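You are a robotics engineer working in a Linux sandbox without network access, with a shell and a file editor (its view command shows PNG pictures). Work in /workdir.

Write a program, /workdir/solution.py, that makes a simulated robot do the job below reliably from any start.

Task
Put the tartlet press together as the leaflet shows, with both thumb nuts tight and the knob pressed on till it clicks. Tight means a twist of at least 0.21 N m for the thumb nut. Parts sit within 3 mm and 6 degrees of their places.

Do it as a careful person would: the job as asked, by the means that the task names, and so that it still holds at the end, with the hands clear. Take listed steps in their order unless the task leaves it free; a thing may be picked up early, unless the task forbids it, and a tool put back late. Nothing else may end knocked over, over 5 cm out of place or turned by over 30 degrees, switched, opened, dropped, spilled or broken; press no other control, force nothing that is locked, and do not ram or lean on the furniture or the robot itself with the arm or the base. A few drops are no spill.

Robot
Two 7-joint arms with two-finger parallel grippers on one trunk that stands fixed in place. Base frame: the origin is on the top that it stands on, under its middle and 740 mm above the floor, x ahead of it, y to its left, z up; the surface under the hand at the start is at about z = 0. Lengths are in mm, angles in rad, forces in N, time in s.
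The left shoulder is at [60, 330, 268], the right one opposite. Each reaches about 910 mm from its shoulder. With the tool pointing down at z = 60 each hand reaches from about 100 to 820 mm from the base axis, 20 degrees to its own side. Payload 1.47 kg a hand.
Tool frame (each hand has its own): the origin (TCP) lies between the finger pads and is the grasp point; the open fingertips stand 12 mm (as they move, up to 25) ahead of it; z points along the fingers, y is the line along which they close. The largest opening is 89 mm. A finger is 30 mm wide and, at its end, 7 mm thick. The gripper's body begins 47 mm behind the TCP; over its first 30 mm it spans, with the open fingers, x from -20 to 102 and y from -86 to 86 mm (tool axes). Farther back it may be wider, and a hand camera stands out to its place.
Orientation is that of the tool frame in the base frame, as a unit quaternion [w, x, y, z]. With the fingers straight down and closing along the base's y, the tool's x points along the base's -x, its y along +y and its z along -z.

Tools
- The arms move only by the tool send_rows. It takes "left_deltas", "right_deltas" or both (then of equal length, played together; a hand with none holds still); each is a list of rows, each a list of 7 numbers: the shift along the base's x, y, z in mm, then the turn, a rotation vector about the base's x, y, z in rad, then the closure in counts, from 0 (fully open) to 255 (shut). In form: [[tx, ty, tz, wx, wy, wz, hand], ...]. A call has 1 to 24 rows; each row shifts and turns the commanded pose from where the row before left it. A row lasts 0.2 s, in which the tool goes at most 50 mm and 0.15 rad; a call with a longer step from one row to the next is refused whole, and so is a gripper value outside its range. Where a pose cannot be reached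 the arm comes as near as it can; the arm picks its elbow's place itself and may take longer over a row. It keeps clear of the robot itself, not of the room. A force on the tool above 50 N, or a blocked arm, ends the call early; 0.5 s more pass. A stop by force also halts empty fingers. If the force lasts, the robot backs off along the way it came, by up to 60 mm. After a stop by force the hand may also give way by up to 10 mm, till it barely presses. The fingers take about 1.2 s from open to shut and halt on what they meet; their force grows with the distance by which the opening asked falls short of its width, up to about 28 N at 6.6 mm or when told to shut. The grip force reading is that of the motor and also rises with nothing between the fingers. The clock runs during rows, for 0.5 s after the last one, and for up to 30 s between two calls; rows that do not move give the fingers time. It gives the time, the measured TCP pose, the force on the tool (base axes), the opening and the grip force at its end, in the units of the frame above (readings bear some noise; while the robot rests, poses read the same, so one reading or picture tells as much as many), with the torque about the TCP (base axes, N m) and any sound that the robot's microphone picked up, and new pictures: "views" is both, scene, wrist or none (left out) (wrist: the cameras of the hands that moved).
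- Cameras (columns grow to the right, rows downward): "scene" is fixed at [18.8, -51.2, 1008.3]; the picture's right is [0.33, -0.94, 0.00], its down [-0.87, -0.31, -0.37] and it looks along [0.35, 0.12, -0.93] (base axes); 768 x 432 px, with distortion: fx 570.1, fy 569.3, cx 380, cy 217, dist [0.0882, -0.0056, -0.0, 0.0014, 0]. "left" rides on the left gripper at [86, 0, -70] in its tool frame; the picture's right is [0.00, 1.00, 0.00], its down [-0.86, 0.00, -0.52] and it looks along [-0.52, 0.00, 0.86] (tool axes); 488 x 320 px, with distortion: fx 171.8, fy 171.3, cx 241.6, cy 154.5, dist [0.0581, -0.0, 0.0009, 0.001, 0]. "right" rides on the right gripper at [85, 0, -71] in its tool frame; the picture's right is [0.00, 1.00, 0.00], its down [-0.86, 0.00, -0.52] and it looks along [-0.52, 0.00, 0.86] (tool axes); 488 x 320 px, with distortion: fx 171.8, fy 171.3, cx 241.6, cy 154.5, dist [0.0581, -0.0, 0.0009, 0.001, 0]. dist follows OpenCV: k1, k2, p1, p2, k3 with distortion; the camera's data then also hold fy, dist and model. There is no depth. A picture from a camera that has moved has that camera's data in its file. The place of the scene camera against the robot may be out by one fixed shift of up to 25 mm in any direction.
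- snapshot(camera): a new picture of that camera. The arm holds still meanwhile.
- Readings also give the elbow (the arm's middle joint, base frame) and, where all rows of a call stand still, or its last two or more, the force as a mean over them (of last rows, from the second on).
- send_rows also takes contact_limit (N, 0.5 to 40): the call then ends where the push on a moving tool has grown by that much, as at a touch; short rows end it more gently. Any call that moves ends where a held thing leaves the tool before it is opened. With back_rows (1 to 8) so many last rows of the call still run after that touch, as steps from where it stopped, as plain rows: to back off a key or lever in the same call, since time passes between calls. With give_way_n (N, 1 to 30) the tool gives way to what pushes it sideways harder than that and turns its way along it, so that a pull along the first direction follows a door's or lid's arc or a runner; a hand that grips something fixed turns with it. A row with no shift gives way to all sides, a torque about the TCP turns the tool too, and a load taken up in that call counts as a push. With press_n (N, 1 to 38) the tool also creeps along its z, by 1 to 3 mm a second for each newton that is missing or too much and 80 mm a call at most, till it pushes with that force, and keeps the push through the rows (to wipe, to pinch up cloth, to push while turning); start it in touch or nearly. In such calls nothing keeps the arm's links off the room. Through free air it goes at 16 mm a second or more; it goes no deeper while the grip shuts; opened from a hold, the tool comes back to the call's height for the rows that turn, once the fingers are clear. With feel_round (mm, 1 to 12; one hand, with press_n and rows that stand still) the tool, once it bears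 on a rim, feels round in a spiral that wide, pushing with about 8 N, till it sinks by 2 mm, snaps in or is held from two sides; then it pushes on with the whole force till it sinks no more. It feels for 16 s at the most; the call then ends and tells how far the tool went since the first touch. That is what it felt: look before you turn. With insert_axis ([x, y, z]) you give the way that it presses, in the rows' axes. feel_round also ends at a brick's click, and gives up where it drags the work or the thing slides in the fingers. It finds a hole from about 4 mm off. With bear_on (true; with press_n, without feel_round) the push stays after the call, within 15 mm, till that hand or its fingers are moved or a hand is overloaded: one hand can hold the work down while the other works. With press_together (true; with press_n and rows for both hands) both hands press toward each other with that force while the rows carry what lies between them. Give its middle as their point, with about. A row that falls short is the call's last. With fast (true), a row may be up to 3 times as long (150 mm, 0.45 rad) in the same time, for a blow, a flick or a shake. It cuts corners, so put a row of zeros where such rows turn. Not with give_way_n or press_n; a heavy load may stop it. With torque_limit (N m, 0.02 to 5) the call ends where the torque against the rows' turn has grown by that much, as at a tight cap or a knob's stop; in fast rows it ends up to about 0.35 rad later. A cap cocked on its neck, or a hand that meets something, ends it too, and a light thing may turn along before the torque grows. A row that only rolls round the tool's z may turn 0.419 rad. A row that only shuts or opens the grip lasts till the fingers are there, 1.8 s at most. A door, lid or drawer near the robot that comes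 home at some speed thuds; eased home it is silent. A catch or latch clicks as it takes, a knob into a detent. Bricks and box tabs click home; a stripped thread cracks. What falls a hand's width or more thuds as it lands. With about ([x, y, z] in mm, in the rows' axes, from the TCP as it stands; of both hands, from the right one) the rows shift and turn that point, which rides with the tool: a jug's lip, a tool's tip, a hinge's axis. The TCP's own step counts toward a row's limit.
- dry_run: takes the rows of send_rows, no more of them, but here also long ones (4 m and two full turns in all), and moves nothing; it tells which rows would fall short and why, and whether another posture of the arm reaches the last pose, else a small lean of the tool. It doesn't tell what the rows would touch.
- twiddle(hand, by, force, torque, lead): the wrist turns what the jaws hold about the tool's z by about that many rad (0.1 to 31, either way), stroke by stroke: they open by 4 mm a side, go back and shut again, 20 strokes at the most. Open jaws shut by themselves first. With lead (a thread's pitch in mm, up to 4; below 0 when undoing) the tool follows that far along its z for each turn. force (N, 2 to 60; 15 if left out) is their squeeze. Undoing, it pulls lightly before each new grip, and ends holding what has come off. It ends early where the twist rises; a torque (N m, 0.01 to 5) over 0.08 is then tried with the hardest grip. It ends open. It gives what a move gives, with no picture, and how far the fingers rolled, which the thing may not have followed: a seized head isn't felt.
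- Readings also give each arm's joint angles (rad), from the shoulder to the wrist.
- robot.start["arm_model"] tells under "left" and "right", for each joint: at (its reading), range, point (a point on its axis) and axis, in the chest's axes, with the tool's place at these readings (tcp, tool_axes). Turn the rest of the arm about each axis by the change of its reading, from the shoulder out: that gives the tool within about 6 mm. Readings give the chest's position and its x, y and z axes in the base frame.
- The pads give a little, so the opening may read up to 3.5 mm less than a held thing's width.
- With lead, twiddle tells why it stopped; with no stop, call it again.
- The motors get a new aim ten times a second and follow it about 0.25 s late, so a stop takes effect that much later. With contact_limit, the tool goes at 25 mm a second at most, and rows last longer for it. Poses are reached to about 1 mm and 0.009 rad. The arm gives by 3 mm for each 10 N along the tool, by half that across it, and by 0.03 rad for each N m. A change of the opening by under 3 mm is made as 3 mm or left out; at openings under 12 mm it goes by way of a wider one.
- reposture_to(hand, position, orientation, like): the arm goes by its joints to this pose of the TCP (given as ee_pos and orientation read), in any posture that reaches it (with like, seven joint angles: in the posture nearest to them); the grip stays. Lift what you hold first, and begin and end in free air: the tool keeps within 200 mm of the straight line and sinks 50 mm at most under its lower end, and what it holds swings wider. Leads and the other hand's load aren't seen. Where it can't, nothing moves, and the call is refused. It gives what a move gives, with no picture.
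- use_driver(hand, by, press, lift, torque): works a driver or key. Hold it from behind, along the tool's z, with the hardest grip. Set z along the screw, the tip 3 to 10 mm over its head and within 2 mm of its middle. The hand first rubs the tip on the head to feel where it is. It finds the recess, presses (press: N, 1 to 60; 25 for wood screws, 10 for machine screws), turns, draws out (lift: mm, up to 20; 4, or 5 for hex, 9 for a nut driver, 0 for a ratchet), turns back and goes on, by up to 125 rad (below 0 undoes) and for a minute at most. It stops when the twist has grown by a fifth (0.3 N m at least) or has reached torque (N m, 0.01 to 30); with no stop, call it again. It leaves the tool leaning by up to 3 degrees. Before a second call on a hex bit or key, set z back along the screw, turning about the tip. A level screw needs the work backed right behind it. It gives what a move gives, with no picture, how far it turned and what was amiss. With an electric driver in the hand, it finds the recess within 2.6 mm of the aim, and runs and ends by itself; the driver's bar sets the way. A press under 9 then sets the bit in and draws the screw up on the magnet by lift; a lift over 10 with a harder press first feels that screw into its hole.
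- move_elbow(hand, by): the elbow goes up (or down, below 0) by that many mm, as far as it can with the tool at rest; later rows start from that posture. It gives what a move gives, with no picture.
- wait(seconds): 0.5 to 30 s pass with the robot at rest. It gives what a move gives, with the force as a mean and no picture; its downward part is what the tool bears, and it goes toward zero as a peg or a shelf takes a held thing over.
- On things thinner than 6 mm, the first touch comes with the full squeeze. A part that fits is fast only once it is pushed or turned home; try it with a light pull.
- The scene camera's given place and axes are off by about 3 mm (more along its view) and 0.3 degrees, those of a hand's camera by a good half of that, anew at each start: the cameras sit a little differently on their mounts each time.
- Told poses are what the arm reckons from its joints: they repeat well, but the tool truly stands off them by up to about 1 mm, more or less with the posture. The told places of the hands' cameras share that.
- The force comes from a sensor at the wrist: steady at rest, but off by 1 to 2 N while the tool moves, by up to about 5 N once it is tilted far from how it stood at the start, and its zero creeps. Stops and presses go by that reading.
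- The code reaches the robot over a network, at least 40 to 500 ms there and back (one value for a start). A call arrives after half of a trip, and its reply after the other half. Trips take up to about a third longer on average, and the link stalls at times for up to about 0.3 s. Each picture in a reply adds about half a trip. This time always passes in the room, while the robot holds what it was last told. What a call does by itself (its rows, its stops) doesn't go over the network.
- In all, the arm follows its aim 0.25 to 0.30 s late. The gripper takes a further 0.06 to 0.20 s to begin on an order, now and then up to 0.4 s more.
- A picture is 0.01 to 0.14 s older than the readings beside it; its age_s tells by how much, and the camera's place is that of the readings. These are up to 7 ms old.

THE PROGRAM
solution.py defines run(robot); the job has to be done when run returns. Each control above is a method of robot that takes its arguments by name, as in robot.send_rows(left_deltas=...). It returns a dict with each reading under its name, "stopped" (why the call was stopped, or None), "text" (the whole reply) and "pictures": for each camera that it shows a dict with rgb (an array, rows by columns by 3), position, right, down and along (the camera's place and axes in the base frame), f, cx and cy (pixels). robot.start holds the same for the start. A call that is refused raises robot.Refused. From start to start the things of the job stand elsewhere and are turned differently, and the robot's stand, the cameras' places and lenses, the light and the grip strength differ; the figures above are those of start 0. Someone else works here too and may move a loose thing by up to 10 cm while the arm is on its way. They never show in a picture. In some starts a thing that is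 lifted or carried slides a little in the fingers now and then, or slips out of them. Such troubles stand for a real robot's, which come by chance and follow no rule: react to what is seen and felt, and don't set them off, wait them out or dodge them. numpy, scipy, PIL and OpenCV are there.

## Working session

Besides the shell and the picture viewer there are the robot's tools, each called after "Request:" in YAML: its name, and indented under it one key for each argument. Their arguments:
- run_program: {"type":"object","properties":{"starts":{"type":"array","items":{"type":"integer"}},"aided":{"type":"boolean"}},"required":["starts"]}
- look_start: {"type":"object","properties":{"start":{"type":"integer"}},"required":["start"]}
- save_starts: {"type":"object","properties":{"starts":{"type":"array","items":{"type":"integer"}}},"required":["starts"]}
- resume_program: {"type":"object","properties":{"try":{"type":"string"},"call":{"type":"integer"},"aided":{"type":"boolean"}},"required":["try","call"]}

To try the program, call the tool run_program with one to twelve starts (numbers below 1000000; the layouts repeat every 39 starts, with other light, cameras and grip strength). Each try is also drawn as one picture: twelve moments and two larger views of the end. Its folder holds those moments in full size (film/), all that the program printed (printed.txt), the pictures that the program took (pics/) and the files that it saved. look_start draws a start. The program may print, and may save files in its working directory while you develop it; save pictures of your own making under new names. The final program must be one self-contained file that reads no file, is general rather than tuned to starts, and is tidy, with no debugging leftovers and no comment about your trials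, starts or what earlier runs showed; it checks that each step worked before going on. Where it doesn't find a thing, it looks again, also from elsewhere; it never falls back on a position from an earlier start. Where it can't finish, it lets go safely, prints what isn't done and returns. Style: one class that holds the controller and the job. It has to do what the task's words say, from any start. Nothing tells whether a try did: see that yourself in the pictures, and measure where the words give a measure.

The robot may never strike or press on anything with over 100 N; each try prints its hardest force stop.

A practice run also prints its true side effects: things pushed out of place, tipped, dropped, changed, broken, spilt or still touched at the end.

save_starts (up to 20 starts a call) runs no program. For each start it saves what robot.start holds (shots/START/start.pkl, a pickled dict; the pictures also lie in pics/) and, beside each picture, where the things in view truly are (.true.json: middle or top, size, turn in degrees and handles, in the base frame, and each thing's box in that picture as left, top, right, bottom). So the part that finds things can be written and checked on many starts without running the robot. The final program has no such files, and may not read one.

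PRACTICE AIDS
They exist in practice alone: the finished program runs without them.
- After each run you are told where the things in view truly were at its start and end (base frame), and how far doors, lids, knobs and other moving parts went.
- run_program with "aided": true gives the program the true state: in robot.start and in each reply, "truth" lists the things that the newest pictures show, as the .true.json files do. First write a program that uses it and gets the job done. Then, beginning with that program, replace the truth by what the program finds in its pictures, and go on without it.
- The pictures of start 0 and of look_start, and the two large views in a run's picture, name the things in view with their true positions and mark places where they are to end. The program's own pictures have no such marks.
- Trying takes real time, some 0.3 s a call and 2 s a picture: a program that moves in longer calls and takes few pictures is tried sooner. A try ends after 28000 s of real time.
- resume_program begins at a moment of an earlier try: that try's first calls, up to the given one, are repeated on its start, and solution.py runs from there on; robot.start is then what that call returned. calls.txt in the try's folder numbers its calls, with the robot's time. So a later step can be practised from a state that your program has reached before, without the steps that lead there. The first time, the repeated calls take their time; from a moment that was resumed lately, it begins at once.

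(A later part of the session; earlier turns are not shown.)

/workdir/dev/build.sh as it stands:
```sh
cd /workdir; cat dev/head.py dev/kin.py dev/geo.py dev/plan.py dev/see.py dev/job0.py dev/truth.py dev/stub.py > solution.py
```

```bash
cd /workdir; cat dev/job0.py
```

```text
# The job

SLEEVES = ('sleeve 1', 'sleeve 2')
STEPS = ('die', 'tin', 'punch', *SLEEVES, 'bridge', 'nut 1', 'nut 2', 'bush', 'ring', 'knob')
FITS = {  # width at the grip, height of the fingertips on the part, of its foot where it first meets the press and when home
    kind: SimpleNamespace(width=width, tip=tip, entry=entry, home=home) for kind, (width, tip, entry, home) in dict(
        die=(58, 9, 28, 21), tin=(54, 14.5, 46, 33), punch=(10, 72, 56, 35), sleeve=(19.4, 52, 134, 21),
        bridge=(34, 2.5, 153, 101), nut=(28.4, 2.5, 134, 117), bush=(30, 13.5, 153, 105), ring=(24, 2.5, 153, 128.5),
        knob=(42, 14, 153, 139)).items()}
YAWS = np.arange(24) * np.pi / 12
PARKED = np.array([0, -0.3, 0, 0.6, 0, 0.9, 0])
NUT_TWIST = 0.3


def kind_of(name):
    return name.split()[0]


class PressBuilder:
    """Finds the parts, plans the arms' moves round them and fits one part after the other."""

    def __init__(self, robot):
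        self.robot, self.readings = robot, robot.start
        self.random = np.random.default_rng(0)
        self.hand = 'left'
        self.closure = {hand: 0 for hand in SIDE}
        self.things = {}  # what stands on the table, by name
        self.fitted = []  # the names of the parts on the press
        self.held = None  # the part in the fingers, in the tool frame
        self.leaflet = self.wall = None
        self.clicked = False
        self.fast = set()  # the nuts that are tight and the knob once it has clicked
        self.dead_ends = set()  # a part's name and a hand that found no way to its place
        self.slid = False
        self.views = []

    # Moving

    def reading(self, name, hand=None):
        return np.array(self.readings[f'{hand or self.hand}_{name}'], float)

    def pose(self, hand=None):
        w, x, y, z = self.reading('orientation', hand)
        return self.reading('ee_pos', hand), Rotation.from_quat([x, y, z, w]).as_matrix()

    def command(self, control, **arguments):
        """Calls a control of the robot and tells whether it ended at a limit that was asked for."""
        self.readings = control(**arguments)
        stopped = self.readings['stopped']
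        self.clicked |= 'snap' in str(self.readings.get('heard'))
        if self.held and self.reading('gripper_width') < FITS[self.held.kind].width - 3.5:
            self.held = None
            raise RuntimeError('the part slipped out of the fingers')
        if stopped and 'asked' not in stopped and 'feel_round' not in arguments:
            raise RuntimeError(stopped)
        return bool(stopped)

    def rows(self, count, shift=(0, 0, 0), turn=(0, 0, 0), **options):
        """Sends `count` like rows; tells whether a limit ended them."""
        row = [*map(float, shift), *map(float, turn), self.closure[self.hand]]
        for done in range(0, count, 24):
            if self.command(self.robot.send_rows, **{f'{self.hand}_deltas': [row] * min(24, count - done)}, **options):
                return True
        return False

    def move(self, p, R=None, step=40.0, **options):
        """Takes the tool straight to a pose; tells whether a limit ended the move."""
        here, axes = self.pose()
        turn = np.zeros(3) if R is None else Rotation.from_matrix(R @ axes.T).as_rotvec()
        count = int(max(1, np.ceil(norm(p - here) / step), np.ceil(norm(turn) / 0.12)))
        return self.rows(count, (p - here) / count, turn / count, **options)

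    def settle(self, p, R):
        """Takes the tool to a pose and corrects what it falls short by."""
        for _ in range(3):
            self.move(p, R, step=25)
            here, axes = self.pose()
            if norm(here - p) < 0.45 and norm(axes - R) < 0.009:
                break
        if norm(here - p) > 2.5:
            raise RuntimeError('the arm fell short of its aim')

    def rise(self, height):
        """Lifts the TCP straight up to a height, gently at first."""
        distance = height - self.pose()[0][2]
        if distance > 1:
            steps = np.diff(np.minimum([0, 4, 12, 30, *range(60, int(distance) + 41, 40)], distance))
            rows = [[0, 0, float(step), 0, 0, 0, self.closure[self.hand]] for step in steps if step > 0]
            self.command(self.robot.send_rows, **{f'{self.hand}_deltas': rows})

    def grip(self, opening):
        self.closure[self.hand] = int(np.clip(round((88.8 - opening) / 0.35), 0, 255))
        self.rows(1)

    def tool_balls(self, hand):
        balls = hand_balls(self.reading('gripper_width', hand))
        return np.vstack([balls, balls_of(self.held)]) if self.held and hand == self.hand else balls

    def on_press(self, name, height=None, base=None):
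        """A part as it sits on the press, or with its foot at another height."""
        base, kind = base or self.things['base'], kind_of(name)
        x = {'1': POST_X, '2': -POST_X}.get(name[-1], 0)
        return thing_at(kind, base.p + base.R @ (x, 0, FITS[kind].home if height is None else height), base.R)

    def scenery(self, without=None):
        return ([thing for name, thing in self.things.items() if name != without]
                + [self.on_press(name) for name in self.fitted if name != without])

    def obstacles(self, hand, without=None, other_parked=False):
        """All that an arm has to keep clear of, but for the part named."""
        other = OTHER[hand]
        solids = TRUNK + [s for thing in self.scenery(without) for s in solids_of(thing)]
        if self.leaflet:
            solids.append(leaflet_solid(self.leaflet, 8))
        if self.wall:
            solids.append(self.wall)
        if other_parked:
            return solids + [pillar(*SHOULDER[other][:2], 60, 220, 900, BODY_MARGIN)]
        return solids + self.arm_solids(other, self.reading('joint angles', other))

    def arm_solids(self, hand, q):
        centres, radii, _ = arm_balls(hand, q, self.tool_balls(hand))
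        return [solid(c, (r, r, r), rounded=3, pad=BODY_MARGIN) for c, r in zip(centres, radii) if r > 12]

    def travel(self, hand, goal, extra=()):
        """Takes an arm to a posture by a clear way; tells whether there was one."""
        for piece in (1.1, 0.6, 0.3):
            q = self.reading('joint angles', hand)
            path = route(hand, q, goal, self.tool_balls(hand), self.obstacles(hand) + list(extra), self.random)
            if path is None:
                return False
            stops = [stop for a, b in zip([q] + path, path)
                     for stop in np.linspace(a, b, int((np.abs(b - a) * (1, 1, 1, 1, 1, 1, 0.35)).max() / piece) + 2)[1:]]
            try:
                if all(self.reposture(hand, stop) for stop in stops):
                    return True
            except self.robot.Refused:
                continue
        return False

    def reposture(self, hand, q):
        p, R = link_frames(hand, q)[7]
        self.command(self.robot.reposture_to, hand=hand, position=p.tolist(), like=q.tolist(),
                     orientation=np.roll(Rotation.from_matrix(R).as_quat(), 1).tolist())
        return np.abs(self.reading('joint angles', hand) - q).max() < 0.35

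    def park(self, hand, plans=()):
        """Stands an arm upright, out of the way of the other arm's best plan."""
        q, solids = self.reading('joint angles', hand), self.obstacles(hand)
        goals = np.tile(PARKED, (29, 1))
        goals[:, 0], goals[:, 6] = np.linspace(-2.8, 2.8, 29), np.clip(q[6], -2.5, 2.5)
        goals = np.vstack([goals, q]) if self.pose(hand)[0][2] > 950 else goals
        if plans:
            plan = min(plans, key=lambda plan: plan.cost)
            solids += [s for posture in (plan.q, plan.top) for s in self.arm_solids(plan.hand, posture)]
        gap = arm_clearance(hand, goals, self.tool_balls(hand), solids)
        cost = np.abs(goals - q).max(1) + np.abs(goals[:, 0] - q[0]) - np.minimum(gap, 50) / 6
        if not any((goal == q).all() or self.travel(hand, goal) for goal in goals[np.argsort(cost)[:4]]):
            raise RuntimeError(f'the {hand} arm has no way up')

    def go_to_start_of(self, plans):
        """Goes to the upper end of the best approach that can be got to; gives that approach, or None."""
        if not plans:
            return None
        hand = plans[0].hand
        self.park(OTHER[hand], plans)
        self.hand, q = hand, self.reading('joint angles', hand)
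        tops = np.array([plan.top for plan in plans])
        gap = arm_clearance(hand, tops, self.tool_balls(hand), self.obstacles(hand))
        cost = np.array([plan.cost for plan in plans]) + norm((tops - q) * JOINT_SWEEP, axis=1) / 700 + 10 * (gap < 0)
        for _ in range(5):
            best = cost.argmin()
            if self.travel(hand, tops[best]) and self.can_descend(plans[best].rise):
                return plans[best]
            cost[np.abs(tops - tops[best]).max(1) < 0.6] += 20
        return None

    def can_descend(self, distance):
        rows = [[0, 0, -float(distance) / 4, 0, 0, 0, self.closure[self.hand]]] * 4
        return not distance or 'fall short' not in self.robot.dry_run(**{f'{self.hand}_deltas': rows})['text']

    # Choosing grasps

    @staticmethod
    def grasp_poses(part, yaw, lean):
        """Tool poses for gripping a part that stands upright, with its axis through the TCP."""
        fit, R = FITS[part.kind], pointing_down(yaw, lean)
        pad = np.c_[-np.clip(20 * lean, -8, 8), 0 * lean, np.full(len(lean), fingertip(fit.width) - 4)]
        p = part.p + UP * (fit.tip + 4) - apply(R, pad)
        lowest = p[:, 2] + R[:, 2, 2] * fingertip(fit.width) - 15 * np.abs(R[:, 2, 0])
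        p[:, 2] += np.maximum(part.p[2] + 2.5 - lowest, 0)
        return p, R

    def nominal_hold(self, kind):
        (p,), (R,) = self.grasp_poses(thing_at(kind, (0, 0, 0)), np.zeros(1), np.zeros(1))
        return thing_at(kind, -R.T @ p, R.T)

    def grasp_plans(self, hand, name, part, leans):
        yaws = np.arctan2(part.R[1, 0], part.R[0, 0]) + np.array([0, np.pi]) if part.kind == 'bridge' else YAWS
        p, R = self.grasp_poses(part, *(a.ravel() for a in np.meshgrid(yaws, leans)))
        solids = self.obstacles(hand, name, other_parked=True)
        for aside in (0, 20, -20, 36, -36) if part.kind == 'bridge' else (0,):
            plans = approaches(hand, p + aside * part.R[:, 0], R, self.opening_for(part.kind), solids, 70, 190)
            if plans:
                break
        return plans

    @staticmethod
    def opening_for(kind):
        return max(FITS[kind].width + 18, 36)

    @staticmethod
    def tool_for(held, p, R):
        """The tool pose that brings a held part to the pose (p, R)."""
        axes = R @ held.R.T
        return p - axes @ held.p, axes

    def fit_plans(self, hand, name, held):
        """Approaches for bringing a part home on the press."""
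        fit, home = FITS[held.kind], self.on_press(name)
        turns = home.R @ rot_z(np.array([0, np.pi])) if held.kind == 'bridge' else rot_z(YAWS)
        solids = self.obstacles(hand, name, other_parked=True)
        least = max(fit.entry + 18, 150) - fit.home
        plans = approaches(hand, *self.tool_for(held, home.p, turns), fit.width + 11, solids, least, least + 40)
        if held.kind == 'nut' and plans:
            spans = free_turn(hand, np.array([plan.q for plan in plans]), home.p, fit.width + 11, solids, -1)
            for plan, span in zip(plans, spans):
                plan.cost += 8 / (span + 0.4)
            plans = [plan for plan, span in zip(plans, spans) if span > 0.7]
        return plans

    def ways_to_fit(self, name):
        """The approaches of each hand that can fit a part; a hand that has found no way before is the last choice."""
        fits = {hand: self.fit_plans(hand, name, self.nominal_hold(kind_of(name))) for hand in SIDE}
        fits = {hand: plans for hand, plans in fits.items() if plans}
        if not fits:
            raise RuntimeError('no hand reaches its place on the press')
        return {hand: plans for hand, plans in fits.items() if (name, hand) not in self.dead_ends} or fits

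    def choose_grasps(self, name, hands):
        """The grasps of the hand that can best take a part and fit it; none if neither can do both."""
        best, grasps = np.inf, []
        fits = self.ways_to_fit(name)
        for hand in set(hands) & set(fits):
            takes = self.grasp_plans(hand, name, self.things[name], [0])
            if takes:
                ways = cdist(*([plan.top * JOINT_SWEEP for plan in plans] for plans in (takes, fits[hand]))) / 700
                for plan, rest in zip(takes, (ways + [plan.cost for plan in fits[hand]]).min(1)):
                    plan.cost += rest
                cost = min(plan.cost for plan in takes) + 1.2 * (hand != self.hand)
                if cost < best:
                    best, grasps = cost, takes
        return grasps

    # Handling the parts

    def take(self, name, plan):
        """Takes a part off the table from the upper end of an approach; gives False if it is not where it was seen."""
        planned = self.things[name]
        fit = FITS[planned.kind]
        self.grip(self.opening_for(planned.kind))

        def grasp(height=0):
            part = self.things[name]
            turn = part.R @ planned.R.T if part.kind == 'bridge' else np.eye(3)
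            return part.p + turn @ (plan.p + height * UP - planned.p), turn @ plan.R

        for height in (plan.rise, 45, 0):
            if height:
                self.move(*grasp(height))
            else:
                self.settle(*grasp(45))
                self.lower_to(*grasp())
            if not self.see_again(name) or norm(self.things[name].p - planned.p) > 20:
                self.rise(plan.p[2] + plan.rise)
                return False
        self.settle(*grasp())
        self.grip(fit.width - 4.5 if planned.kind == 'tin' else 0)
        if abs(self.reading('gripper_width') - fit.width) > 2.5:
            self.grip(self.opening_for(planned.kind))
            raise RuntimeError('the fingers did not close on the part')
        part, (p, R) = self.things.pop(name), self.pose()
        self.held = thing_at(part.kind, R.T @ (part.p - p) * (1, 0, 1), self.held_axes(part, R))
        self.lost_at = part.p
        self.see_held()
        self.rise(plan.p[2] + plan.rise)
        return True

    @staticmethod
    def held_axes(part, R):
        """The axes, in the tool frame, of a part that the pads have squared up: its y is the tool's."""
        axis = R.T @ part.R[:, 2]
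        return rot_y(np.arctan2(axis[0], axis[2]))

    def let_go(self):
        opening, self.held = FITS[self.held.kind].width + 11, None
        self.grip(opening)

    def set_down(self, name):
        """Sets the held part down on a free spot, from where a hand that reaches the press can take it."""
        kind = self.held.kind
        fits = self.ways_to_fit(name)
        solids = self.obstacles(self.hand, other_parked=True)
        for spot in self.free_spots(110 if kind == 'bridge' else 70)[:25]:
            plans = approaches(self.hand, *self.tool_for(self.held, spot, rot_z(YAWS)), FITS[kind].width + 11, solids, 70, 150)
            if plans and any(self.grasp_plans(hand, name, thing_at(kind, spot), [0]) for hand in fits):
                plan = self.go_to_start_of(plans)
                if plan:
                    break
        else:
            raise RuntimeError('there is no free spot for the part')
        axes = plan.R @ self.held.R
        self.see_held()
        p, R = self.tool_for(self.held, spot, axes)
        self.lost_at = spot
        self.move(p + 14 * UP, R)
        self.move(p - 8 * UP, step=2, contact_limit=3)
        self.let_go()
        self.things[name] = thing_at(kind, spot, axes)
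        self.rise(plan.p[2] + plan.rise)

    def free_spots(self, radius):
        """Bare places on the table, those in easy reach of both arms first."""
        spots = np.stack(np.meshgrid(np.arange(0, 600, 45.0), np.arange(-450, 500, 45.0), [0.0]), -1).reshape(-1, 3)
        solids = self.obstacles(self.hand, other_parked=True)
        spots = spots[(gaps(solids, spots + 20 * UP, radius) > 0) & self.on_table(spots, radius)]
        return spots[np.argsort(sum((norm(spots[:, :2] - s[:2], axis=1) - 430) ** 2 for s in SHOULDER.values()))]

    def make_room(self):
        """Slides the press a little, by the die in its seat, if a post is too near a column for a hand to work there."""
        base, start = self.things['base'], self.pose()[0]
        away = min(((self.on_press(post).p - shoulder) * (1, 1, 0) for post in SLEEVES for shoulder in SHOULDER.values()), key=norm)
        if norm(away) > 155 or self.slid:
            return
        others = np.vstack([balls_of(thing) for thing in self.things.values() if thing is not base])
        for shift in 46 * rot_z(np.array([0, 0.25, -0.25, 0.5, -0.5, 0.75, -0.75])) @ away / norm(away):
            if gaps(solids_of(thing_at('base', base.p + shift, base.R)), others[:, :3], others[:, 3]).min() > 4:
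                self.slid = True
                for _ in range(2):
                    self.move(start + shift, step=3)
                base.p += (self.pose()[0] - start) * (1, 1, 0)
                return

    def check_press(self):
        planned = self.things['base']
        if not self.see_press() or norm(self.things['base'].p - planned.p) > 15:
            raise RuntimeError('the press is not where it was')

    def lower_to(self, p, R=None):
        if self.move(p, R, step=5, contact_limit=4):
            raise RuntimeError('the fingers met something on their way down')

    @staticmethod
    def cheapest(choices):
        return min(choices, key=lambda plans: min([plan.cost for plan in plans], default=np.inf), default=[])

    def fetch(self, name):
        """Gets a part into a hand that can fit it, by way of a free spot if none can take it as it stands."""
        hands = list(SIDE)
        for _ in range(8):
            if name not in self.things:
                self.search([name])
            plans = direct = self.choose_grasps(name, hands)
            if not direct:
                plans = self.cheapest(self.grasp_plans(hand, name, self.things[name], (0, -0.3, 0.3, -0.6, 0.6)) for hand in hands)
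            if not plans:
                raise RuntimeError('no hand reaches the part')
            plan = self.go_to_start_of(plans)
            if not plan:
                hands.remove(plans[0].hand)
            elif self.take(name, plan):
                if direct:
                    return
                self.set_down(name)
                hands = list(SIDE)
        raise RuntimeError('the part could not be taken')

    def fit(self, name):
        """Brings the held part to its place on the press and lets it go."""
        fit = FITS[self.held.kind]
        for _ in range(4):
            planned = self.things['base']
            plan = self.go_to_start_of(self.fit_plans(self.hand, name, self.held))
            if not plan:
                self.dead_ends.add((name, self.hand))
                return self.set_down(name)
            axes = planned.R.T @ plan.R @ self.held.R
            if self.see_press() and norm(self.things['base'].p - planned.p) < 15:
                break
        else:
            raise RuntimeError('the press was not seen')

        def pose_at(height):
            return self.tool_for(self.held, self.on_press(name, height).p, self.things['base'].R @ axes)

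        self.lost_at = self.on_press(name).p
        self.move(*pose_at(fit.entry + 9))
        self.check_press()
        self.settle(*pose_at(fit.entry + 5))
        self.insert(fit)
        self.fitted.append(name)
        if name == 'die':
            self.make_room()
        if self.held.kind != 'nut':
            self.let_go()
        self.fasten(name)
        self.rise(plan.p[2] + plan.rise)

    def fasten(self, name):
        if name == 'knob':
            self.press_knob()
        elif kind_of(name) == 'nut':
            self.screw_down(name)

    def fasten_again(self, name):
        """Goes back to a nut or to the knob, which is on the press but not yet fast."""
        fits = self.ways_to_fit(name)
        plan = self.go_to_start_of(fits.get(self.hand) or fits[OTHER[self.hand]])
        planned = self.things['base']
        self.grip(FITS[kind_of(name)].width + 11)
        if not plan:
            raise RuntimeError('the press was not reached')
        self.check_press()
        p = plan.p + self.on_press(name).p - self.on_press(name, base=planned).p
        self.settle(p + 45 * UP, plan.R)
        if name != 'knob':
            self.lower_to(p + 3 * UP)
            self.grip(0)
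        self.fasten(name)
        self.rise(plan.p[2] + plan.rise)

    def foot_height(self):
        p, R = self.pose()
        return (p + R @ self.held.p)[2]

    def insert(self, fit):
        """Lowers the held part till it bears where it should, feeling round for the way in where it stops short."""
        kind, down = self.held.kind, dict(press_n=6, insert_axis=[0, 0, -1])
        end = POST_TOP - 2 if kind == 'nut' else fit.home
        self.move(self.pose()[0] - (self.foot_height() - max(min(fit.entry, POST_TOP) - 9, end - 6)) * UP, step=2.5, contact_limit=4)
        for _ in range(5):
            height = self.foot_height()
            if height < end + (4.5 if kind == 'knob' else 2.5):
                return
            self.rows(int(min(height - end, 70) / 3) + 3, give_way_n=2, **down)
            if self.foot_height() > max(height - 2, end + 4):
                self.rows(2, feel_round=5, **down)
        raise RuntimeError('the part does not go in')

    def screw_down(self, name):
        """Turns the nut that is in the fingers, stroke by stroke, till it stands a firm twist; ends with them open."""
        home, solids, opening = self.on_press(name).p, self.obstacles(self.hand, name), FITS['nut'].width + 10
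        lowest = home[2] + self.nominal_hold('nut').p[2] + 3
        self.held, turned = None, 0

        def swing(way, **options):
            angle = max(free_turn(self.hand, self.reading('joint angles')[None], home, opening, solids, way)[0], 0.1)
            count = int(np.ceil(angle / (0.4 if norm(self.pose()[1][:2, 2]) < 0.02 else 0.145) - 1e-6))
            return angle, self.rows(count, turn=way * UP * angle / count, **options)

        try:
            while turned < 75:
                if self.rows(5, turn=-UP * 0.02, torque_limit=NUT_TWIST):
                    return self.fast.add(name)
                angle, tight = swing(-1, torque_limit=NUT_TWIST, press_n=3, insert_axis=[0, 0, -1])
                if tight and self.rows(5, turn=-UP * 0.02, torque_limit=NUT_TWIST):
                    return self.fast.add(name)
                turned += max(angle, 0.9)
                self.grip(opening)
                swing(1)
                p, R = self.pose()
                self.move(np.r_[home[:2], max(p[2], lowest)], pointing_down(np.arctan2(R[0, 1], -R[1, 1])))
                self.grip(0)
            raise RuntimeError('the nut does not get tight')
        finally:
            self.grip(opening)

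    def press_knob(self):
        """Pushes on the knob with the shut fingers, harder and harder till it clicks."""
        top = self.on_press('knob', FITS['knob'].home + 35 + fingertip(0)).p
        self.rise(top[2] + 18)
        self.grip(0)
        self.move(top + UP * 12)
        self.move(top - UP * 4, step=2, contact_limit=4)
        for force in (12, 18, 24, 30, 36):
            self.rows(4, press_n=force)
            if self.clicked:
                return self.fast.add('knob')
        raise RuntimeError('the knob does not click')

    def do_step(self, name):
        for _ in range(6):
            try:
                if name not in self.fitted:
                    if not self.held:
                        self.fetch(name)
                    self.fit(name)
                elif kind_of(name) in ('nut', 'knob') and name not in self.fast:
                    self.fasten_again(name)
                if name in self.fitted and self.see_fitted(name):
                    return
            except RuntimeError as trouble:
                print(f'{name}: {trouble}')
                self.get_clear()
        raise RuntimeError(f'the {name} could not be fitted')

    def get_clear(self):
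        self.rise(min(self.pose()[0][2] + 130, 240))

    def run(self):
        self.survey()
        for name in STEPS:
            self.do_step(name)
```

```bash
cd /workdir; cat dev/truth.py dev/stub.py dev/mock.py dev/show.sh; cat tmp/data.py tmp/d5.py tmp/d6.py tmp/d7.py
```

```text
NAMES={'tartlet press base':'base','press die':'die','fluted tartlet tin':'tin','press punch':'punch','spacer sleeve':'sleeve','press bridge':'bridge','guide bush':'bush','stop ring':'ring','thumb nut':'nut','palm knob':'knob','leaflet':'leaflet','peg rack':'rack'}
def true_thing(t):
    k=NAMES.get(t['name'])
    if k is None: return None
    R=rot_z(np.radians(t['yaw']));p=np.array([*t['centre'][:2],t['foot_top_z'][0]],float)
    if k=='leaflet': p=p-R[:,1]*96.5
    th=thing_at(k,p,R);th.tilt=t['tilt'];th.centre=np.array(t['centre']);return th


import pickle,time
class Aided(PressBuilder):
    def __init__(s,robot):
        super().__init__(robot);s.log=[];s.t0=time.time();s.tag='start'
        for cam,pic in robot.start['pictures'].items(): s.log.append(dict(tag='start',cam=cam,pic=pic,truth=robot.start['truth'],st={k:v for k,v in robot.start.items() if k not in('pictures','truth')}))
    def note(s,*a): print(f"[{s.readings['clock']:.0f}|{time.time()-s.t0:.0f}]",*a,flush=True,file=open('notes.txt','a'))
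    def command(s,control,**k):
        try: return super().command(control,**k)
        except s.robot.Refused as e: s.note('REFUSED',e,k.get('hand'),s.reading('joint angles',k.get('hand')).round(2).tolist(),np.round(k.get('like',0),2).tolist());raise
        finally:
            r=s.readings;extra={a:b for a,b in r.items() if not(a.startswith(('left','right','chest')) or a in('truth','text','pictures','clock','stopped','arm_model'))}
            opt={a:b for a,b in k.items() if a in('contact_limit','press_n','feel_round','torque_limit')}
            if opt or extra or r['stopped']: s.note('   ',opt,s.reading('ee_pos'),'F',s.reading('contact_force'),'T',s.reading('torque'),'w',s.reading('gripper_width'),(r['stopped'] or '')[:110],extra or '')
    def reposture(s,hand,q):
        ok=super().reposture(hand,q);d=np.abs(s.reading('joint angles',hand)-q).max()
        if d>.15: s.note('posture off',hand,round(d,2),q.round(2),s.reading('joint angles',hand))
        return ok
    def go_to_start_of(s,plans):
        p=super().go_to_start_of(plans)
        if not p: s.note('NO WAY',len(plans));return p
        s.note('plan',p.hand,p.p.round(),'yaw',round(np.arctan2(p.R[1,0],p.R[0,0]),2),'lean',round(np.arcsin(p.R[2,0]),2),'q',p.q.round(2),'rise',round(p.rise),'cost',round(p.cost,1));return p
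    def snap(s,tag,cam=None):
        cam=cam or s.hand;r=s.robot.snapshot(camera=cam)
        s.log.append(dict(tag=tag,cam=cam,pic=r['pictures'][cam],truth=r['truth'],st={k:v for k,v in s.readings.items() if k not in('pictures','truth','text')},held=s.held and vars(s.held),fitted=list(s.fitted),things={k:vars(v) for k,v in s.things.items()}))
        th=[t for t in map(true_thing,r['truth']) if t]
        for t in th:
            if t.kind=='base':
                if t.R[:,0]@s.things['base'].R[:,0]<0: t.R=t.R@HALF_TURN
        return th
    def save(s): pickle.dump(s.log,open('log.pkl','wb'))
    def survey(s):
        T=pickle.load(open('/workdir/tmp/allt.pkl','rb'));now=[t for t in s.robot.start['truth']]
        key=lambda L:sum(min([norm(np.subtract(a['centre'],b['centre'])) for b in L if b['name']==a['name']]+[50]) for a in now)
        L=min(T.values(),key=key);s.add([t for t in map(true_thing,L) if t])
        for h in SIDE:
            s.hand=h;p,R=s.pose()
            if p[2]<340: s.move(np.r_[p[:2],340])
        s.park('left');s.park('right');s.snap('parked','scene')
        for h,spots in(('right',[((300,-350),0.),((200,-100),-1.6),((-50,-550),-2.4)]),('left',[((300,350),0.),((200,100),1.6),((-50,550),2.4)])):
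            s.hand=h
            for xy,yaw in spots:
                plans=approaches(h,np.tile([*xy,380.],(3,1)),pointing_down(yaw+np.array([0,.5,-.5]),.4),88,s.obstacles(h,other_parked=True),10,10)
                if plans and s.go_to_start_of(plans): s.add(s.snap('survey'))
        s.note('things',sorted(s.things))
    def add(s,th):
        for t in th:
            if t.kind=='leaflet':
                s.leaflet=lf=t;a=np.round(np.arctan2(lf.R[1,1],lf.R[0,1])/(np.pi/4))*np.pi/4;n=rot_z(a)[:,0]
                d=max((lf.p+lf.R@(x,193,0))@n for x in(-210,210));s.wall=solid(n*(d+300)+UP*700,(300,2000,900),rot_z(a),pad=10)
            elif t.kind in('nut','sleeve'):
                if not any(u.kind==t.kind and norm(u.p-t.p)<15 for u in s.things.values()):
                    free=[n for n in(t.kind+' 1',t.kind+' 2') if n not in s.things and n not in s.fitted]
                    if free: s.things[free[0]]=t
            else: s.things[t.kind]=t
    def see_again(s,name):
        old=s.things[name];th=[t for t in s.snap('pick '+name) if t.kind==old.kind and t.p[2]<15 and not any(n!=name and u.kind==t.kind and norm(u.p-t.p)<10 for n,u in s.things.items())]
        if not th: s.note('not seen',name);del s.things[name];return False
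        t=min(th,key=lambda t:norm(t.p-old.p))
        if t.R[:,0]@old.R[:,0]<0: t.R=t.R@HALF_TURN
        if norm(t.p-old.p)>3: s.note('MOVED',name,old.p,t.p,'tcp',s.pose()[0])
        if t.tilt>10: s.note('TILTED',name,t.tilt);raise SystemError('tilted')
        s.things[name]=t;return True
    def update_held(s,th):
        p,R=s.pose();th=[t for t in th if t.kind==s.held.kind and norm(t.centre-p)<70]
        if th:
            t=min(th,key=lambda t:norm(t.centre-p));H=SHAPES[t.kind][0].outline[:,1].max()
            m=R.T@(t.centre-p)-s.held.R[:,2]*H/2
            if norm(m-s.held.p)>1.8 or t.tilt>1: s.note('SLID',t.kind,s.held.p.round(1),m.round(1),'tilt',t.tilt,'yaw',np.degrees(np.arctan2(t.R[1,0],t.R[0,0])-np.arctan2(R[1,0],R[0,0])).round())
            if norm(m-s.held.p)>1.8: s.held.p=m*(1,0,1)
    def see_held(s): s.update_held(s.snap('held '+s.held.kind))
    def see_press(s):
        th=s.snap('press '+(s.held.kind if s.held else ''));s.held and s.update_held(th)
        for t in th:
            if t.kind=='base':
                if norm(t.p-s.things['base'].p)>2: s.note('BASE MOVED',t.p,s.things['base'].p)
                s.things['base']=t
        return True
    def see_fitted(s,name):
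        th=s.snap('fitted '+name);b=s.things['base'];s.note('FITTED',name,[(t.kind,(b.R.T@(t.p-b.p)).round(1).tolist(),t.tilt) for t in th if t.kind in(kind_of(name),'punch') and norm(t.p[:2]-b.p[:2])<100]);s.save();return True
    def on_table(s,spots,r): return spots[:,0]>120
    def search(s,names):
        name=names[0];c=getattr(s,'lost_at',np.array([300,0,0.]))
        for k in range(4):
            for h in(s.hand,OTHER[s.hand]):
                xy=c[:2]+s.random.normal(0,50*k,2)
                plans=approaches(h,np.tile([*xy,260.],(24,1)),pointing_down(YAWS),88,s.obstacles(h,other_parked=True),10,10)
                if plans: break
            else: continue
            if not s.go_to_start_of(plans): continue
            s.grip(88);s.snap('search scene','scene')
            th=[t for t in s.snap('search '+name) if t.kind==kind_of(name) and not any(u.kind==t.kind and norm(u.p-t.p)<10 for u in s.scenery())]
            if th:
                s.note('FOUND',name,th[0].centre,'tilt',th[0].tilt,'foot',th[0].p[2]);s.things[name]=th[0]
                if th[0].tilt>10 or th[0].p[2]>14: raise SystemError('fallen')
                return
        raise SystemError('not found')
    def can_descend(s,d):
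        ok=super().can_descend(d)
        if not ok: s.note('DRY SHORT',s.hand,s.pose()[0].round(),d)
        return ok
    def do_step(s,name):
        if time.time()-s.t0>2400: raise SystemError('too long')
        super().do_step(name)
def run(robot):
    b=Aided(robot)
    try: b.run()
    except (SystemError,RuntimeError) as e: b.note('GAVE UP',e)
    finally: b.save();b.note('end')
import sys,pickle,time,importlib,os
sys.path[:0]=['/workdir','/workdir/tmp']
S=importlib.import_module(os.environ.get('MOD','solution'));globals().update({k:v for k,v in vars(S).items() if not k.startswith('__')})
INV={v:k for k,v in NAMES.items()}
class Mock:
    class Refused(Exception): pass
    def __init__(s,n):
        st=pickle.load(open(f'/workdir/shots/{n}/start.pkl','rb'));s.T=pickle.load(open('/workdir/tmp/allt.pkl','rb'))[n]
        s.th=[t for t in map(true_thing,s.T) if t];s.q={h:np.array(st[h+'_joint angles']) for h in SIDE};s.w={h:88.8 for h in SIDE};s.clock=0;s.held=None;s.turn=0;s.calls=0
        s.start=s.reply();s.start['pictures']={}
    def truth(s):
        H={'die':24,'tin':22,'punch':117,'sleeve':80,'bridge':16,'nut':14,'bush':24,'ring':10.5,'knob':35}
        return [t for t in s.T if t['name']=='leaflet']+[dict(name=INV[t.kind],centre=list(t.p+t.R[:,2]*H.get(t.kind,0)/2),yaw=np.degrees(np.arctan2(t.R[1,0],t.R[0,0])),tilt=round(np.degrees(np.arccos(min(1,t.R[2,2])))),foot_top_z=[t.p[2],0]) for t in s.th if t.kind!='leaflet']
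    def reply(s,stopped=None):
        r=dict(stopped=stopped,clock=s.clock,truth=s.truth());s.calls+=1
        for h in SIDE:
            p,R=link_frames(h,s.q[h])[7];r.update({h+'_ee_pos':p,h+'_orientation':np.roll(Rotation.from_matrix(R).as_quat(),1),h+'_joint angles':s.q[h],h+'_gripper_width':s.w[h],h+'_contact_force':[0,0,0],h+'_torque':[0,0,0]})
        return r
    def carry(s,h):
        if s.held and s.held[0]==h:
            p,R=link_frames(h,s.q[h])[7];_,t,a,B=s.held;t.p=p+R@a;t.R=R@B
    heard=None
    def snapshot(s,camera): return dict(pictures={camera:None},truth=s.truth())
    def dry_run(s,**k): return dict(text='ok')
    def reposture_to(s,hand,position,orientation,like):
        s.q[hand]=np.array(like);s.clock+=3;s.carry(hand);return s.reply()
    def send_rows(s,left_deltas=None,right_deltas=None,contact_limit=None,torque_limit=None,**k):
        h='left' if left_deltas else 'right';p,R=link_frames(h,s.q[h])[7];s.clock+=.7
        for row in left_deltas or right_deltas:
            assert norm(row[:3])<=50 and norm(row[3:6])<=(.419 if norm(row[:3])<1e-9 else .15),row
            w=88.8-.35*row[6]
            if s.held and s.held[0]==h:
                if w>s.w[h]+1: s.held=None;s.w[h]=w
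            else:
                s.w[h]=w
                for t in s.th:
                    if t.kind in FITS and w<FITS[t.kind].width and norm((t.p-p)[:2])<22 and t.p[2]<p[2]<t.p[2]+FITS[t.kind].tip+45:
                        s.held=(h,t,R.T@(t.p-p),R.T@t.R);s.w[h]=FITS[t.kind].width
            b=[u for u in s.th if u.kind=='base'][0]
            if s.held and s.held[1].kind=='die' and s.held[1].p[2]<23 and norm((s.held[1].p-b.p)[:2])<5: b.p=b.p+np.r_[row[:2],0]
            p=p+row[:3];R=Rotation.from_rotvec(row[3:6]).as_matrix()@R;s.clock+=.2
            if torque_limit:
                s.turn-=row[5];p=p+UP*row[5]*14/48
                if s.turn>48: return s.reply('asked')
            elif contact_limit: s.turn=0
            stop=None
            if k.get('press_n') and not torque_limit: p=p-UP*4
            if (contact_limit or k.get('press_n') and not torque_limit) and s.held:
                t=s.held[1];f=p+R@s.held[2];b=[u for u in s.th if u.kind=='base'][0]
                z=({'nut':132}.get(t.kind,FITS[t.kind].home) if norm((f-b.p)[:2])<70 else 0)
                if f[2]<z: p=p+UP*(z-f[2]);stop='asked' if contact_limit else None
            s.q[h]=follow(h,s.q[h],p,R,2)[-1];s.carry(h)
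            if joint_room(s.q[h])<0: raise SystemError(f'joint limit {s.q[h].round(2)}')
            if stop: return s.reply(stop)
        return dict(s.reply(),heard='snap' if k.get('press_n',0)>20 else None)
for n in map(int,sys.argv[1:]):
    m=Mock(n);b=Aided(m);b.save=lambda:0;b.screw_down=lambda *a:PressBuilder.screw_down(b,*a);t0=time.time();print('==== layout',n)
    if not os.environ.get('V'): b.note=lambda *a:print('  ',*a[:7],*a[9:]) if a[0] in('NO WAY','REFUSED','SLID','not seen') or (a[0]=='plan' and(a[6] not in(0,.4) or a[12]>5)) else None
    b.survey()
    for name in STEPS:
        if name in b.things:
            try: b.do_step(name)
            except (RuntimeError,SystemError) as e: print('FAILED',e);break
        else: b.fitted.append(name)
    print('   clock',round(m.clock),'calls',m.calls,'cpu',round(time.time()-t0),flush=True)
f=$1/notes.txt; [ -f $f ] || f=$1/printed.txt
sed -e "s/{'stopped in row.*//" -e 's/stopped in row \([0-9]*\) ([a-z]* hand): the force on the tool changed.*/TOUCH@\1/' -e 's/stopped in row \([0-9]*\) ([a-z]* hand): the torque grew.*/TWIST@\1/' -e "s/'//g" -e 's/  */ /g' -e 's/torque_limit/tq/;s/contact_limit/cl/;s/press_n/pn/' $f | cut -c1-170
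import sys,pickle,glob;sys.path[:0]=['/workdir/tmp','/workdir/dev','/workdir']
import numpy as np,cv2
from scipy.spatial.transform import Rotation
from cs import sheet,lab
def runs(pat='0[01][178]*'):
    for f in sorted(glob.glob(f'/workdir/runs/{pat}/log.pkl')): yield f.split('/')[-2],pickle.load(open(f,'rb'))
def tool(e,h=None):
    h=h or e['cam'];w,x,y,z=e['st'][h+'_orientation'];return np.array(e['st'][h+'_ee_pos']),Rotation.from_quat([x,y,z,w]).as_matrix()
from solm import *
def robot_solids(e):
    S=list(TRUNK)
    for h in SIDE:
        c,r,l=arm_balls(h,np.array(e['st'][h+'_joint angles']),hand_balls(e['st'][h+'_gripper_width']))
        S+=[solid(a,(b,b,b),rounded=3) for a,b in zip(c,r)]
    return [s for s in S if norm(s.centre-e['pic']['position'])>s.half.min()+22]
def draw(e,view,things,k=4,crop=None,col=(0,255,0)):
    im=cv2.resize(e['pic']['rgb'][:,:,::-1],None,fx=k,fy=k,interpolation=cv2.INTER_CUBIC);Q=[]
    for t in things:
        P=edges_in(view,t)[0];q=(project(view,P)+.5)*k;Q.append(q)
        for a in q: cv2.circle(im,(int(a[0]),int(a[1])),1,col,-1)
    if crop:
        q=np.vstack(Q);m=((q.min(0)+q.max(0))/2).astype(int) if len(q) else np.array([244*k,160*k]);w=max(crop,int(np.ptp(q,axis=0).max()*.6)) if len(q) else crop
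        im=cv2.copyMakeBorder(im,w,w,w,w,0)[m[1]:m[1]+2*w,m[0]:m[0]+2*w];im=cv2.resize(im,(2*crop,2*crop),interpolation=cv2.INTER_AREA)
    return im
MOUNT=np.array([85,0,-70.])
def mkview(e,mount=MOUNT):
    p,R=tool(e);v=view_of(e['pic'],p+R@mount);v.blockers=[];return v
def mount_of(L,h):
    r=[]
    for e in L:
        if e['cam']==h and e['st'][h+'_gripper_width']>88.5 and e['tag'] in('start','survey'):
            p,R=tool(e);t,q=align([mkview(e)],thing_at('fingers',p,R),np.c_[R.T*8,np.zeros((3,3))]);r.append(MOUNT+R.T@(p-t.p))
    return np.median(r,0),np.std(r,0)
MOUNTS=pickle.load(open('/workdir/tmp/mounts.pkl','rb'))
def scene(name,e,bias=0):
    v=mkview(e,MOUNTS[name][e['cam']]+bias);th=[t for t in map(true_thing,e['truth']) if t];return v,th
def blockers(e,th,t): return robot_solids(e)+[s for u in th if u is not t and u.kind!='leaflet' for s in solids_of(u)]
def flat(kind,r,a=.15): return [(r,0,0,0,0,0),(0,r,0,0,0,0)]+[(0,0,0,0,0,a)]*(kind in('base','bridge','rack'))
from data import *
M={}
for name,L in runs():
    M[name]={h:mount_of(L,h) for h in SIDE};print(name,*[a.round(1) for h in SIDE for a in M[name][h]])
pickle.dump({n:{h:m[h][0] for h in m} for n,m in M.items()},open('mounts.pkl','wb'))
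A=np.array([m[h][0] for m in M.values() for h in SIDE]);print(A.mean(0),A.std(0))
from data import *
import collections
rng=np.random.default_rng(0);D=collections.defaultdict(list);bias=np.array(eval(sys.argv[1]))
for name,L in runs(sys.argv[2]):
    for e in L:
        if not e['tag'].startswith('pick'): continue
        k=e['tag'].split()[1];p,R=tool(e)
        if R[2,2]>-.99: continue
        v,th=scene(name,e,bias);c=[t for t in th if t.kind==k]
        if not c: continue
        t=min(c,key=lambda t:norm(t.p-p));d=(p-t.p)[2]-FITS[k].tip-22;v.blockers=blockers(e,th,t)
        f,q=align([v],displaced(t,np.r_[rng.uniform(-5,5,2),0,0,0,rng.uniform(-.08,.08)]),flat(k,9))
        D[k,2 if d>60 else int(d>30)].append(np.r_[(R.T@(f.p-t.p))[:2],np.degrees(np.arctan2(*(t.R.T@f.R)[[1,0],0]))*(k=='bridge'),q,edges_in(v,f)[3]])
for k in sorted(D):
    r=np.array(D[k]);print(k,len(r),'mean',r[:,:3].mean(0).round(1),'sd',r[:,:3].std(0).round(1),'max',abs(r[:,:2]).max().round(1),'q',r[:,3].min().round(2),np.median(r[:,3]).round(2),'vis',r[:,4].min().round(2))
from data import *
import solm,collections
V=collections.defaultdict(list)
for name,L in runs('011_start[13][370]*'):
    for e in L:
        if e['tag'].startswith('pick'): k=e['tag'].split()[1]
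        elif e['tag'] in('press die','press tin','fitted die'): k='base'
        else: continue
        p,R=tool(e);v,th=scene(name,e,np.array([.4,0,0]));del v.rays;v.colour=v.colour.astype(np.float16)
        for k in [k]+['rack']*(k=='sleeve'):
            c=[t for t in th if t.kind==k]
            if not c or len(V[k])>=8 or k not in sys.argv[1:]: continue
            t=min(c,key=lambda t:norm(t.p-p))
            if k in('base','rack') or (p-t.p)[2]-FITS[k].tip<90: 
                w=SimpleNamespace(**vars(v));w.blockers=[s for s in blockers(e,th,t) if norm(s.centre-p)<200];V[k].append((w,align([w],t,flat(k,4,.04))[0]))
F=dict(base=(lambda a,b,h,r,s,z,q,H:[block(a,b,0,h),turned((r,h),(r,z),(s,z),(s,h)),*(turned((q,h),(q,H),(0,H),x=x) for x in(-62,62))],[90,57.5,21,35,30,27,5,133]),
 rack=(lambda a,b,h:[block(a,b,0,h)],[75,30,12]),
 die=(lambda r,h,s:[turned((0,0),(r,0),(r,h),(s,h),(17,12),(0,12))],[29,24,24]),
 tin=(lambda r,h,f:[turned((0,0),(f,0),(r,h),(f-1,1),(0,1))],[26.6,22,17]),
 punch=(lambda r,a,b,H,q:[turned((0,0),(15,0),(r,a),(r,b),(q,b),(q,H-3),(q-2,H),(0,H))],[24,20,28,117,5]),
 sleeve=(lambda *a:[tube(*a)],[6,9.7,80]),nut=(lambda *a:[tube(*a)],[5,14.2,14]),ring=(lambda *a:[tube(*a)],[5.5,12,10.5]),
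 bridge=(lambda a,b,h,r,s:[block(a,b,0,h),*(turned((r+1,h),(r,h),(r,0),(r+1,0),x=x) for x,r in((-62,r),(0,s),(62,r)))],[79,17,16,5.8,9.5]),
 bush=(lambda i,r,z,h:[turned((i,0),(9,0),(9,z),(r,z),(r,h),(i,h),(i,0))],[5.8,15,12,24]),
 knob=(lambda r,z,u,d,n:[turned((5,0),(n,0),(n,z-d),*[(r*np.cos(a),z+(u if a>0 else d*1.2)*np.sin(a)) for a in(-.65,-.3,0,.3,.65,1.05,np.pi/2)])],[21,23,12,10,12]))
for k in sys.argv[1:]:
    f,x=F[k];x=np.array(x,float);x0=x.copy()
    def ev(x):
        solm.SHAPES[k]=f(*x);return np.mean([align([v],t,flat(k,2,.02)[:2])[1] for v,t in V[k]])
    best=q0=ev(x)
    for step in(1,.4):
        for i in range(len(x)):
            for s in(step,-step):
                for _ in range(4):
                    y=x.copy();y[i]+=s;q=ev(y)
                    if q<=best+.0005: break
                    best,x=q,y
    print(k,len(V[k]),x0,'->',x.round(1),round(q0,3),round(best,3),flush=True)
```

View /workdir/start0/pics/000_scene.png

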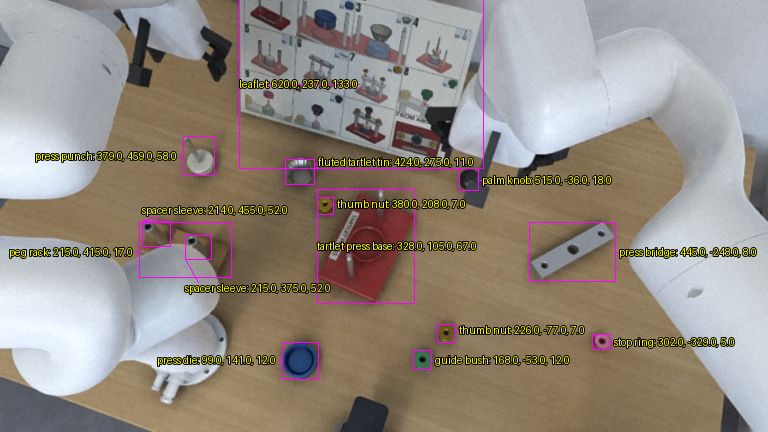

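```bash
cd /workdir; export OMP_NUM_THREADS=1 OPENBLAS_NUM_THREADS=1; sh dev/build.sh; cp solution.py tmp/solm.py; cd tmp; cat cs.py; (time python d6.py "(0.4,0,0)" '011*' ) > m1.txt 2>&1 & cd /workdir/tmp; (time python d6.py "(0.4,0,1.0)" '011*') > m2.txt 2>&1; wait; paste -d'\n' m1.txt m2.txt | cut -c1-130
```

```text
import sys,pickle,cv2,numpy as np
def sheet(ims,cols,out='/workdir/tmp/a.png'):
    h=max(i.shape[0] for i in ims);w=max(i.shape[1] for i in ims);rows=-(-len(ims)//cols);S=np.zeros((rows*h,cols*w,3),np.uint8)
    for k,i in enumerate(ims): S[k//cols*h:k//cols*h+i.shape[0],k%cols*w:k%cols*w+i.shape[1]]=i
    cv2.imwrite(out,S)
def lab(im,t):
    im=np.ascontiguousarray(im);cv2.putText(im,t,(3,13),0,.45,(0,0,0),3);cv2.putText(im,t,(3,13),0,.45,(0,255,255),1);return im
if __name__=='__main__':
    L=pickle.load(open(f'/workdir/runs/{sys.argv[1]}/log.pkl','rb'))
    if len(sys.argv)<3: print([(i,e['tag']) for i,e in enumerate(L)])
    else: sheet([lab(L[int(i)]['pic']['rgb'][:,:,::-1],i+' '+L[int(i)]['tag']) for i in sys.argv[3:]],int(sys.argv[2]))
('bridge', 0) 9 mean [-0.3 -0.  -0.2] sd [0.6 0.4 0.3] max 1.1 q 0.65 0.7 vis 1.0
('bridge', 0) 9 mean [-0.2 -0.  -0.2] sd [0.7 0.5 0.3] max 1.4 q 0.58 0.64 vis 1.0
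('bridge', 1) 10 mean [-0.6 -0.3 -0.2] sd [2.  0.6 0.3] max 6.2 q 0.57 0.74 vis 0.85
('bridge', 1) 10 mean [-0.6 -0.3 -0.2] sd [2.2 0.7 0.3] max 6.9 q 0.56 0.72 vis 0.86
('bridge', 2) 11 mean [ 0.1 -0.1 -0.2] sd [0.7 0.6 0.3] max 1.8 q 0.71 0.77 vis 1.0
('bridge', 2) 11 mean [ 0.3 -0.  -0.2] sd [0.7 0.6 0.3] max 2.0 q 0.71 0.77 vis 1.0
('bush', 0) 8 mean [-0.  -0.1  0. ] sd [0.6 0.4 0. ] max 0.8 q 0.68 0.69 vis 1.0
('bush', 0) 8 mean [ 0.9 -0.1  0. ] sd [0.6 0.4 0. ] max 1.7 q 0.66 0.68 vis 1.0
('bush', 1) 8 mean [-0.1 -0.1  0. ] sd [0.5 0.3 0. ] max 0.8 q 0.72 0.72 vis 1.0
('bush', 1) 8 mean [ 0.5 -0.1  0. ] sd [0.5 0.3 0. ] max 1.2 q 0.71 0.72 vis 1.0
('bush', 2) 8 mean [-0.5 -0.5  0. ] sd [0.7 0.2 0. ] max 1.3 q 0.75 0.76 vis 1.0
('bush', 2) 8 mean [-0.2 -0.5  0. ] sd [0.7 0.3 0. ] max 1.1 q 0.75 0.76 vis 1.0
('die', 0) 10 mean [ 0.1 -0.   0. ] sd [0.4 0.4 0. ] max 0.8 q 0.64 0.67 vis 1.0
('die', 0) 10 mean [0.9 0.  0. ] sd [0.4 0.4 0. ] max 1.6 q 0.62 0.66 vis 1.0
('die', 1) 11 mean [-0.4  0.3  0. ] sd [1.4 1.6 0. ] max 5.4 q 0.54 0.69 vis 1.0
('die', 1) 11 mean [0.1 0.3 0. ] sd [1.5 1.7 0. ] max 5.6 q 0.56 0.68 vis 1.0
('die', 2) 11 mean [-0.  -0.4  0. ] sd [1.  0.5 0. ] max 2.1 q 0.72 0.73 vis 1.0
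('die', 2) 11 mean [ 0.2 -0.4  0. ] sd [1.  0.5 0. ] max 2.3 q 0.72 0.73 vis 1.0
('knob', 0) 6 mean [ 0.  -0.2  0. ] sd [1.5 0.7 0. ] max 2.2 q 0.62 0.63 vis 1.0
('knob', 0) 6 mean [ 1.2 -0.2  0. ] sd [1.1 0.7 0. ] max 2.4 q 0.64 0.65 vis 1.0
('knob', 1) 6 mean [-0.1 -0.4  0. ] sd [0.4 0.8 0. ] max 2.1 q 0.69 0.71 vis 1.0
('knob', 1) 6 mean [ 0.4 -0.4  0. ] sd [0.4 0.8 0. ] max 2.0 q 0.69 0.72 vis 1.0
('knob', 2) 6 mean [-0.2 -0.5  0. ] sd [0.4 0.9 0. ] max 2.3 q 0.72 0.75 vis 1.0
('knob', 2) 6 mean [ 0.1 -0.5  0. ] sd [0.5 0.9 0. ] max 2.3 q 0.72 0.75 vis 1.0
('nut', 0) 18 mean [ 0.3 -0.1  0. ] sd [0.6 0.3 0. ] max 1.3 q 0.67 0.73 vis 1.0
('nut', 0) 18 mean [ 1.2 -0.1  0. ] sd [0.6 0.3 0. ] max 2.2 q 0.67 0.72 vis 1.0
('nut', 1) 19 mean [0.1 0.2 0. ] sd [1.  1.2 0. ] max 5.1 q 0.61 0.7 vis 1.0
('nut', 1) 19 mean [0.6 0.2 0. ] sd [1.  1.3 0. ] max 5.4 q 0.61 0.7 vis 1.0
('nut', 2) 20 mean [ 0.2 -0.2  0. ] sd [0.7 0.7 0. ] max 2.6 q 0.63 0.69 vis 0.55
('nut', 2) 20 mean [ 0.5 -0.1  0. ] sd [0.9 0.8 0. ] max 3.9 q 0.63 0.69 vis 0.59
('punch', 0) 10 mean [-0.7 -0.1  0. ] sd [0.4 0.4 0. ] max 1.4 q 0.56 0.61 vis 1.0
('punch', 0) 10 mean [-0.2 -0.1  0. ] sd [0.4 0.5 0. ] max 0.9 q 0.55 0.61 vis 1.0
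('punch', 1) 10 mean [-0.4 -0.2  0. ] sd [0.4 0.4 0. ] max 1.0 q 0.58 0.64 vis 1.0
('punch', 1) 10 mean [ 0.  -0.2  0. ] sd [0.4 0.4 0. ] max 1.0 q 0.58 0.64 vis 1.0
('punch', 2) 10 mean [-0.1 -0.4  0. ] sd [0.7 0.6 0. ] max 1.4 q 0.63 0.7 vis 1.0
('punch', 2) 10 mean [ 0.2 -0.4  0. ] sd [0.7 0.5 0. ] max 1.4 q 0.63 0.7 vis 1.0
('ring', 0) 7 mean [0.2 0.2 0. ] sd [0.6 0.4 0. ] max 1.0 q 0.69 0.7 vis 1.0
('ring', 0) 7 mean [1.  0.2 0. ] sd [0.6 0.4 0. ] max 1.7 q 0.69 0.69 vis 1.0
('ring', 1) 7 mean [-0.2  0.1  0. ] sd [0.4 0.5 0. ] max 0.8 q 0.74 0.75 vis 1.0
('ring', 1) 7 mean [0.4 0.1 0. ] sd [0.4 0.5 0. ] max 1.2 q 0.74 0.75 vis 1.0
('ring', 2) 7 mean [-0.7 -0.4  0. ] sd [0.9 0.6 0. ] max 1.9 q 0.76 0.78 vis 1.0
('ring', 2) 7 mean [-0.3 -0.3  0. ] sd [0.9 0.6 0. ] max 1.6 q 0.76 0.78 vis 1.0
('sleeve', 0) 18 mean [ 0.4 -0.1  0. ] sd [0.9 0.3 0. ] max 2.2 q 0.58 0.64 vis 1.0
('sleeve', 0) 18 mean [ 1.6 -0.1  0. ] sd [0.9 0.3 0. ] max 3.3 q 0.56 0.61 vis 1.0
('sleeve', 1) 18 mean [ 0.4 -0.4  0. ] sd [0.5 0.4 0. ] max 1.4 q 0.56 0.62 vis 1.0
('sleeve', 1) 18 mean [ 1.1 -0.4  0. ] sd [0.5 0.4 0. ] max 2.2 q 0.55 0.61 vis 1.0
('sleeve', 2) 18 mean [ 0.2 -0.5  0. ] sd [0.8 0.8 0. ] max 2.3 q 0.59 0.66 vis 1.0
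('sleeve', 2) 18 mean [ 0.5 -0.5  0. ] sd [0.8 0.8 0. ] max 2.5 q 0.58 0.65 vis 1.0
('tin', 0) 9 mean [ 0.4 -0.   0. ] sd [0.7 0.6 0. ] max 1.6 q 0.55 0.61 vis 1.0
('tin', 0) 9 mean [ 1.5 -0.   0. ] sd [0.5 0.4 0. ] max 2.3 q 0.55 0.62 vis 1.0
('tin', 1) 9 mean [0.2 0.1 0. ] sd [0.7 0.6 0. ] max 1.3 q 0.58 0.6 vis 1.0
('tin', 1) 9 mean [0.8 0.1 0. ] sd [0.7 0.5 0. ] max 1.7 q 0.59 0.61 vis 1.0
('tin', 2) 9 mean [ 0.1 -0.4  0. ] sd [1.  0.9 0. ] max 1.7 q 0.59 0.61 vis 1.0
('tin', 2) 9 mean [ 0.3 -0.4  0. ] sd [1.  0.9 0. ] max 1.7 q 0.59 0.61 vis 1.0


real	0m38.172s
real	0m36.871s
user	0m36.773s
user	0m35.584s
sys	0m0.647s
sys	0m0.734s
```

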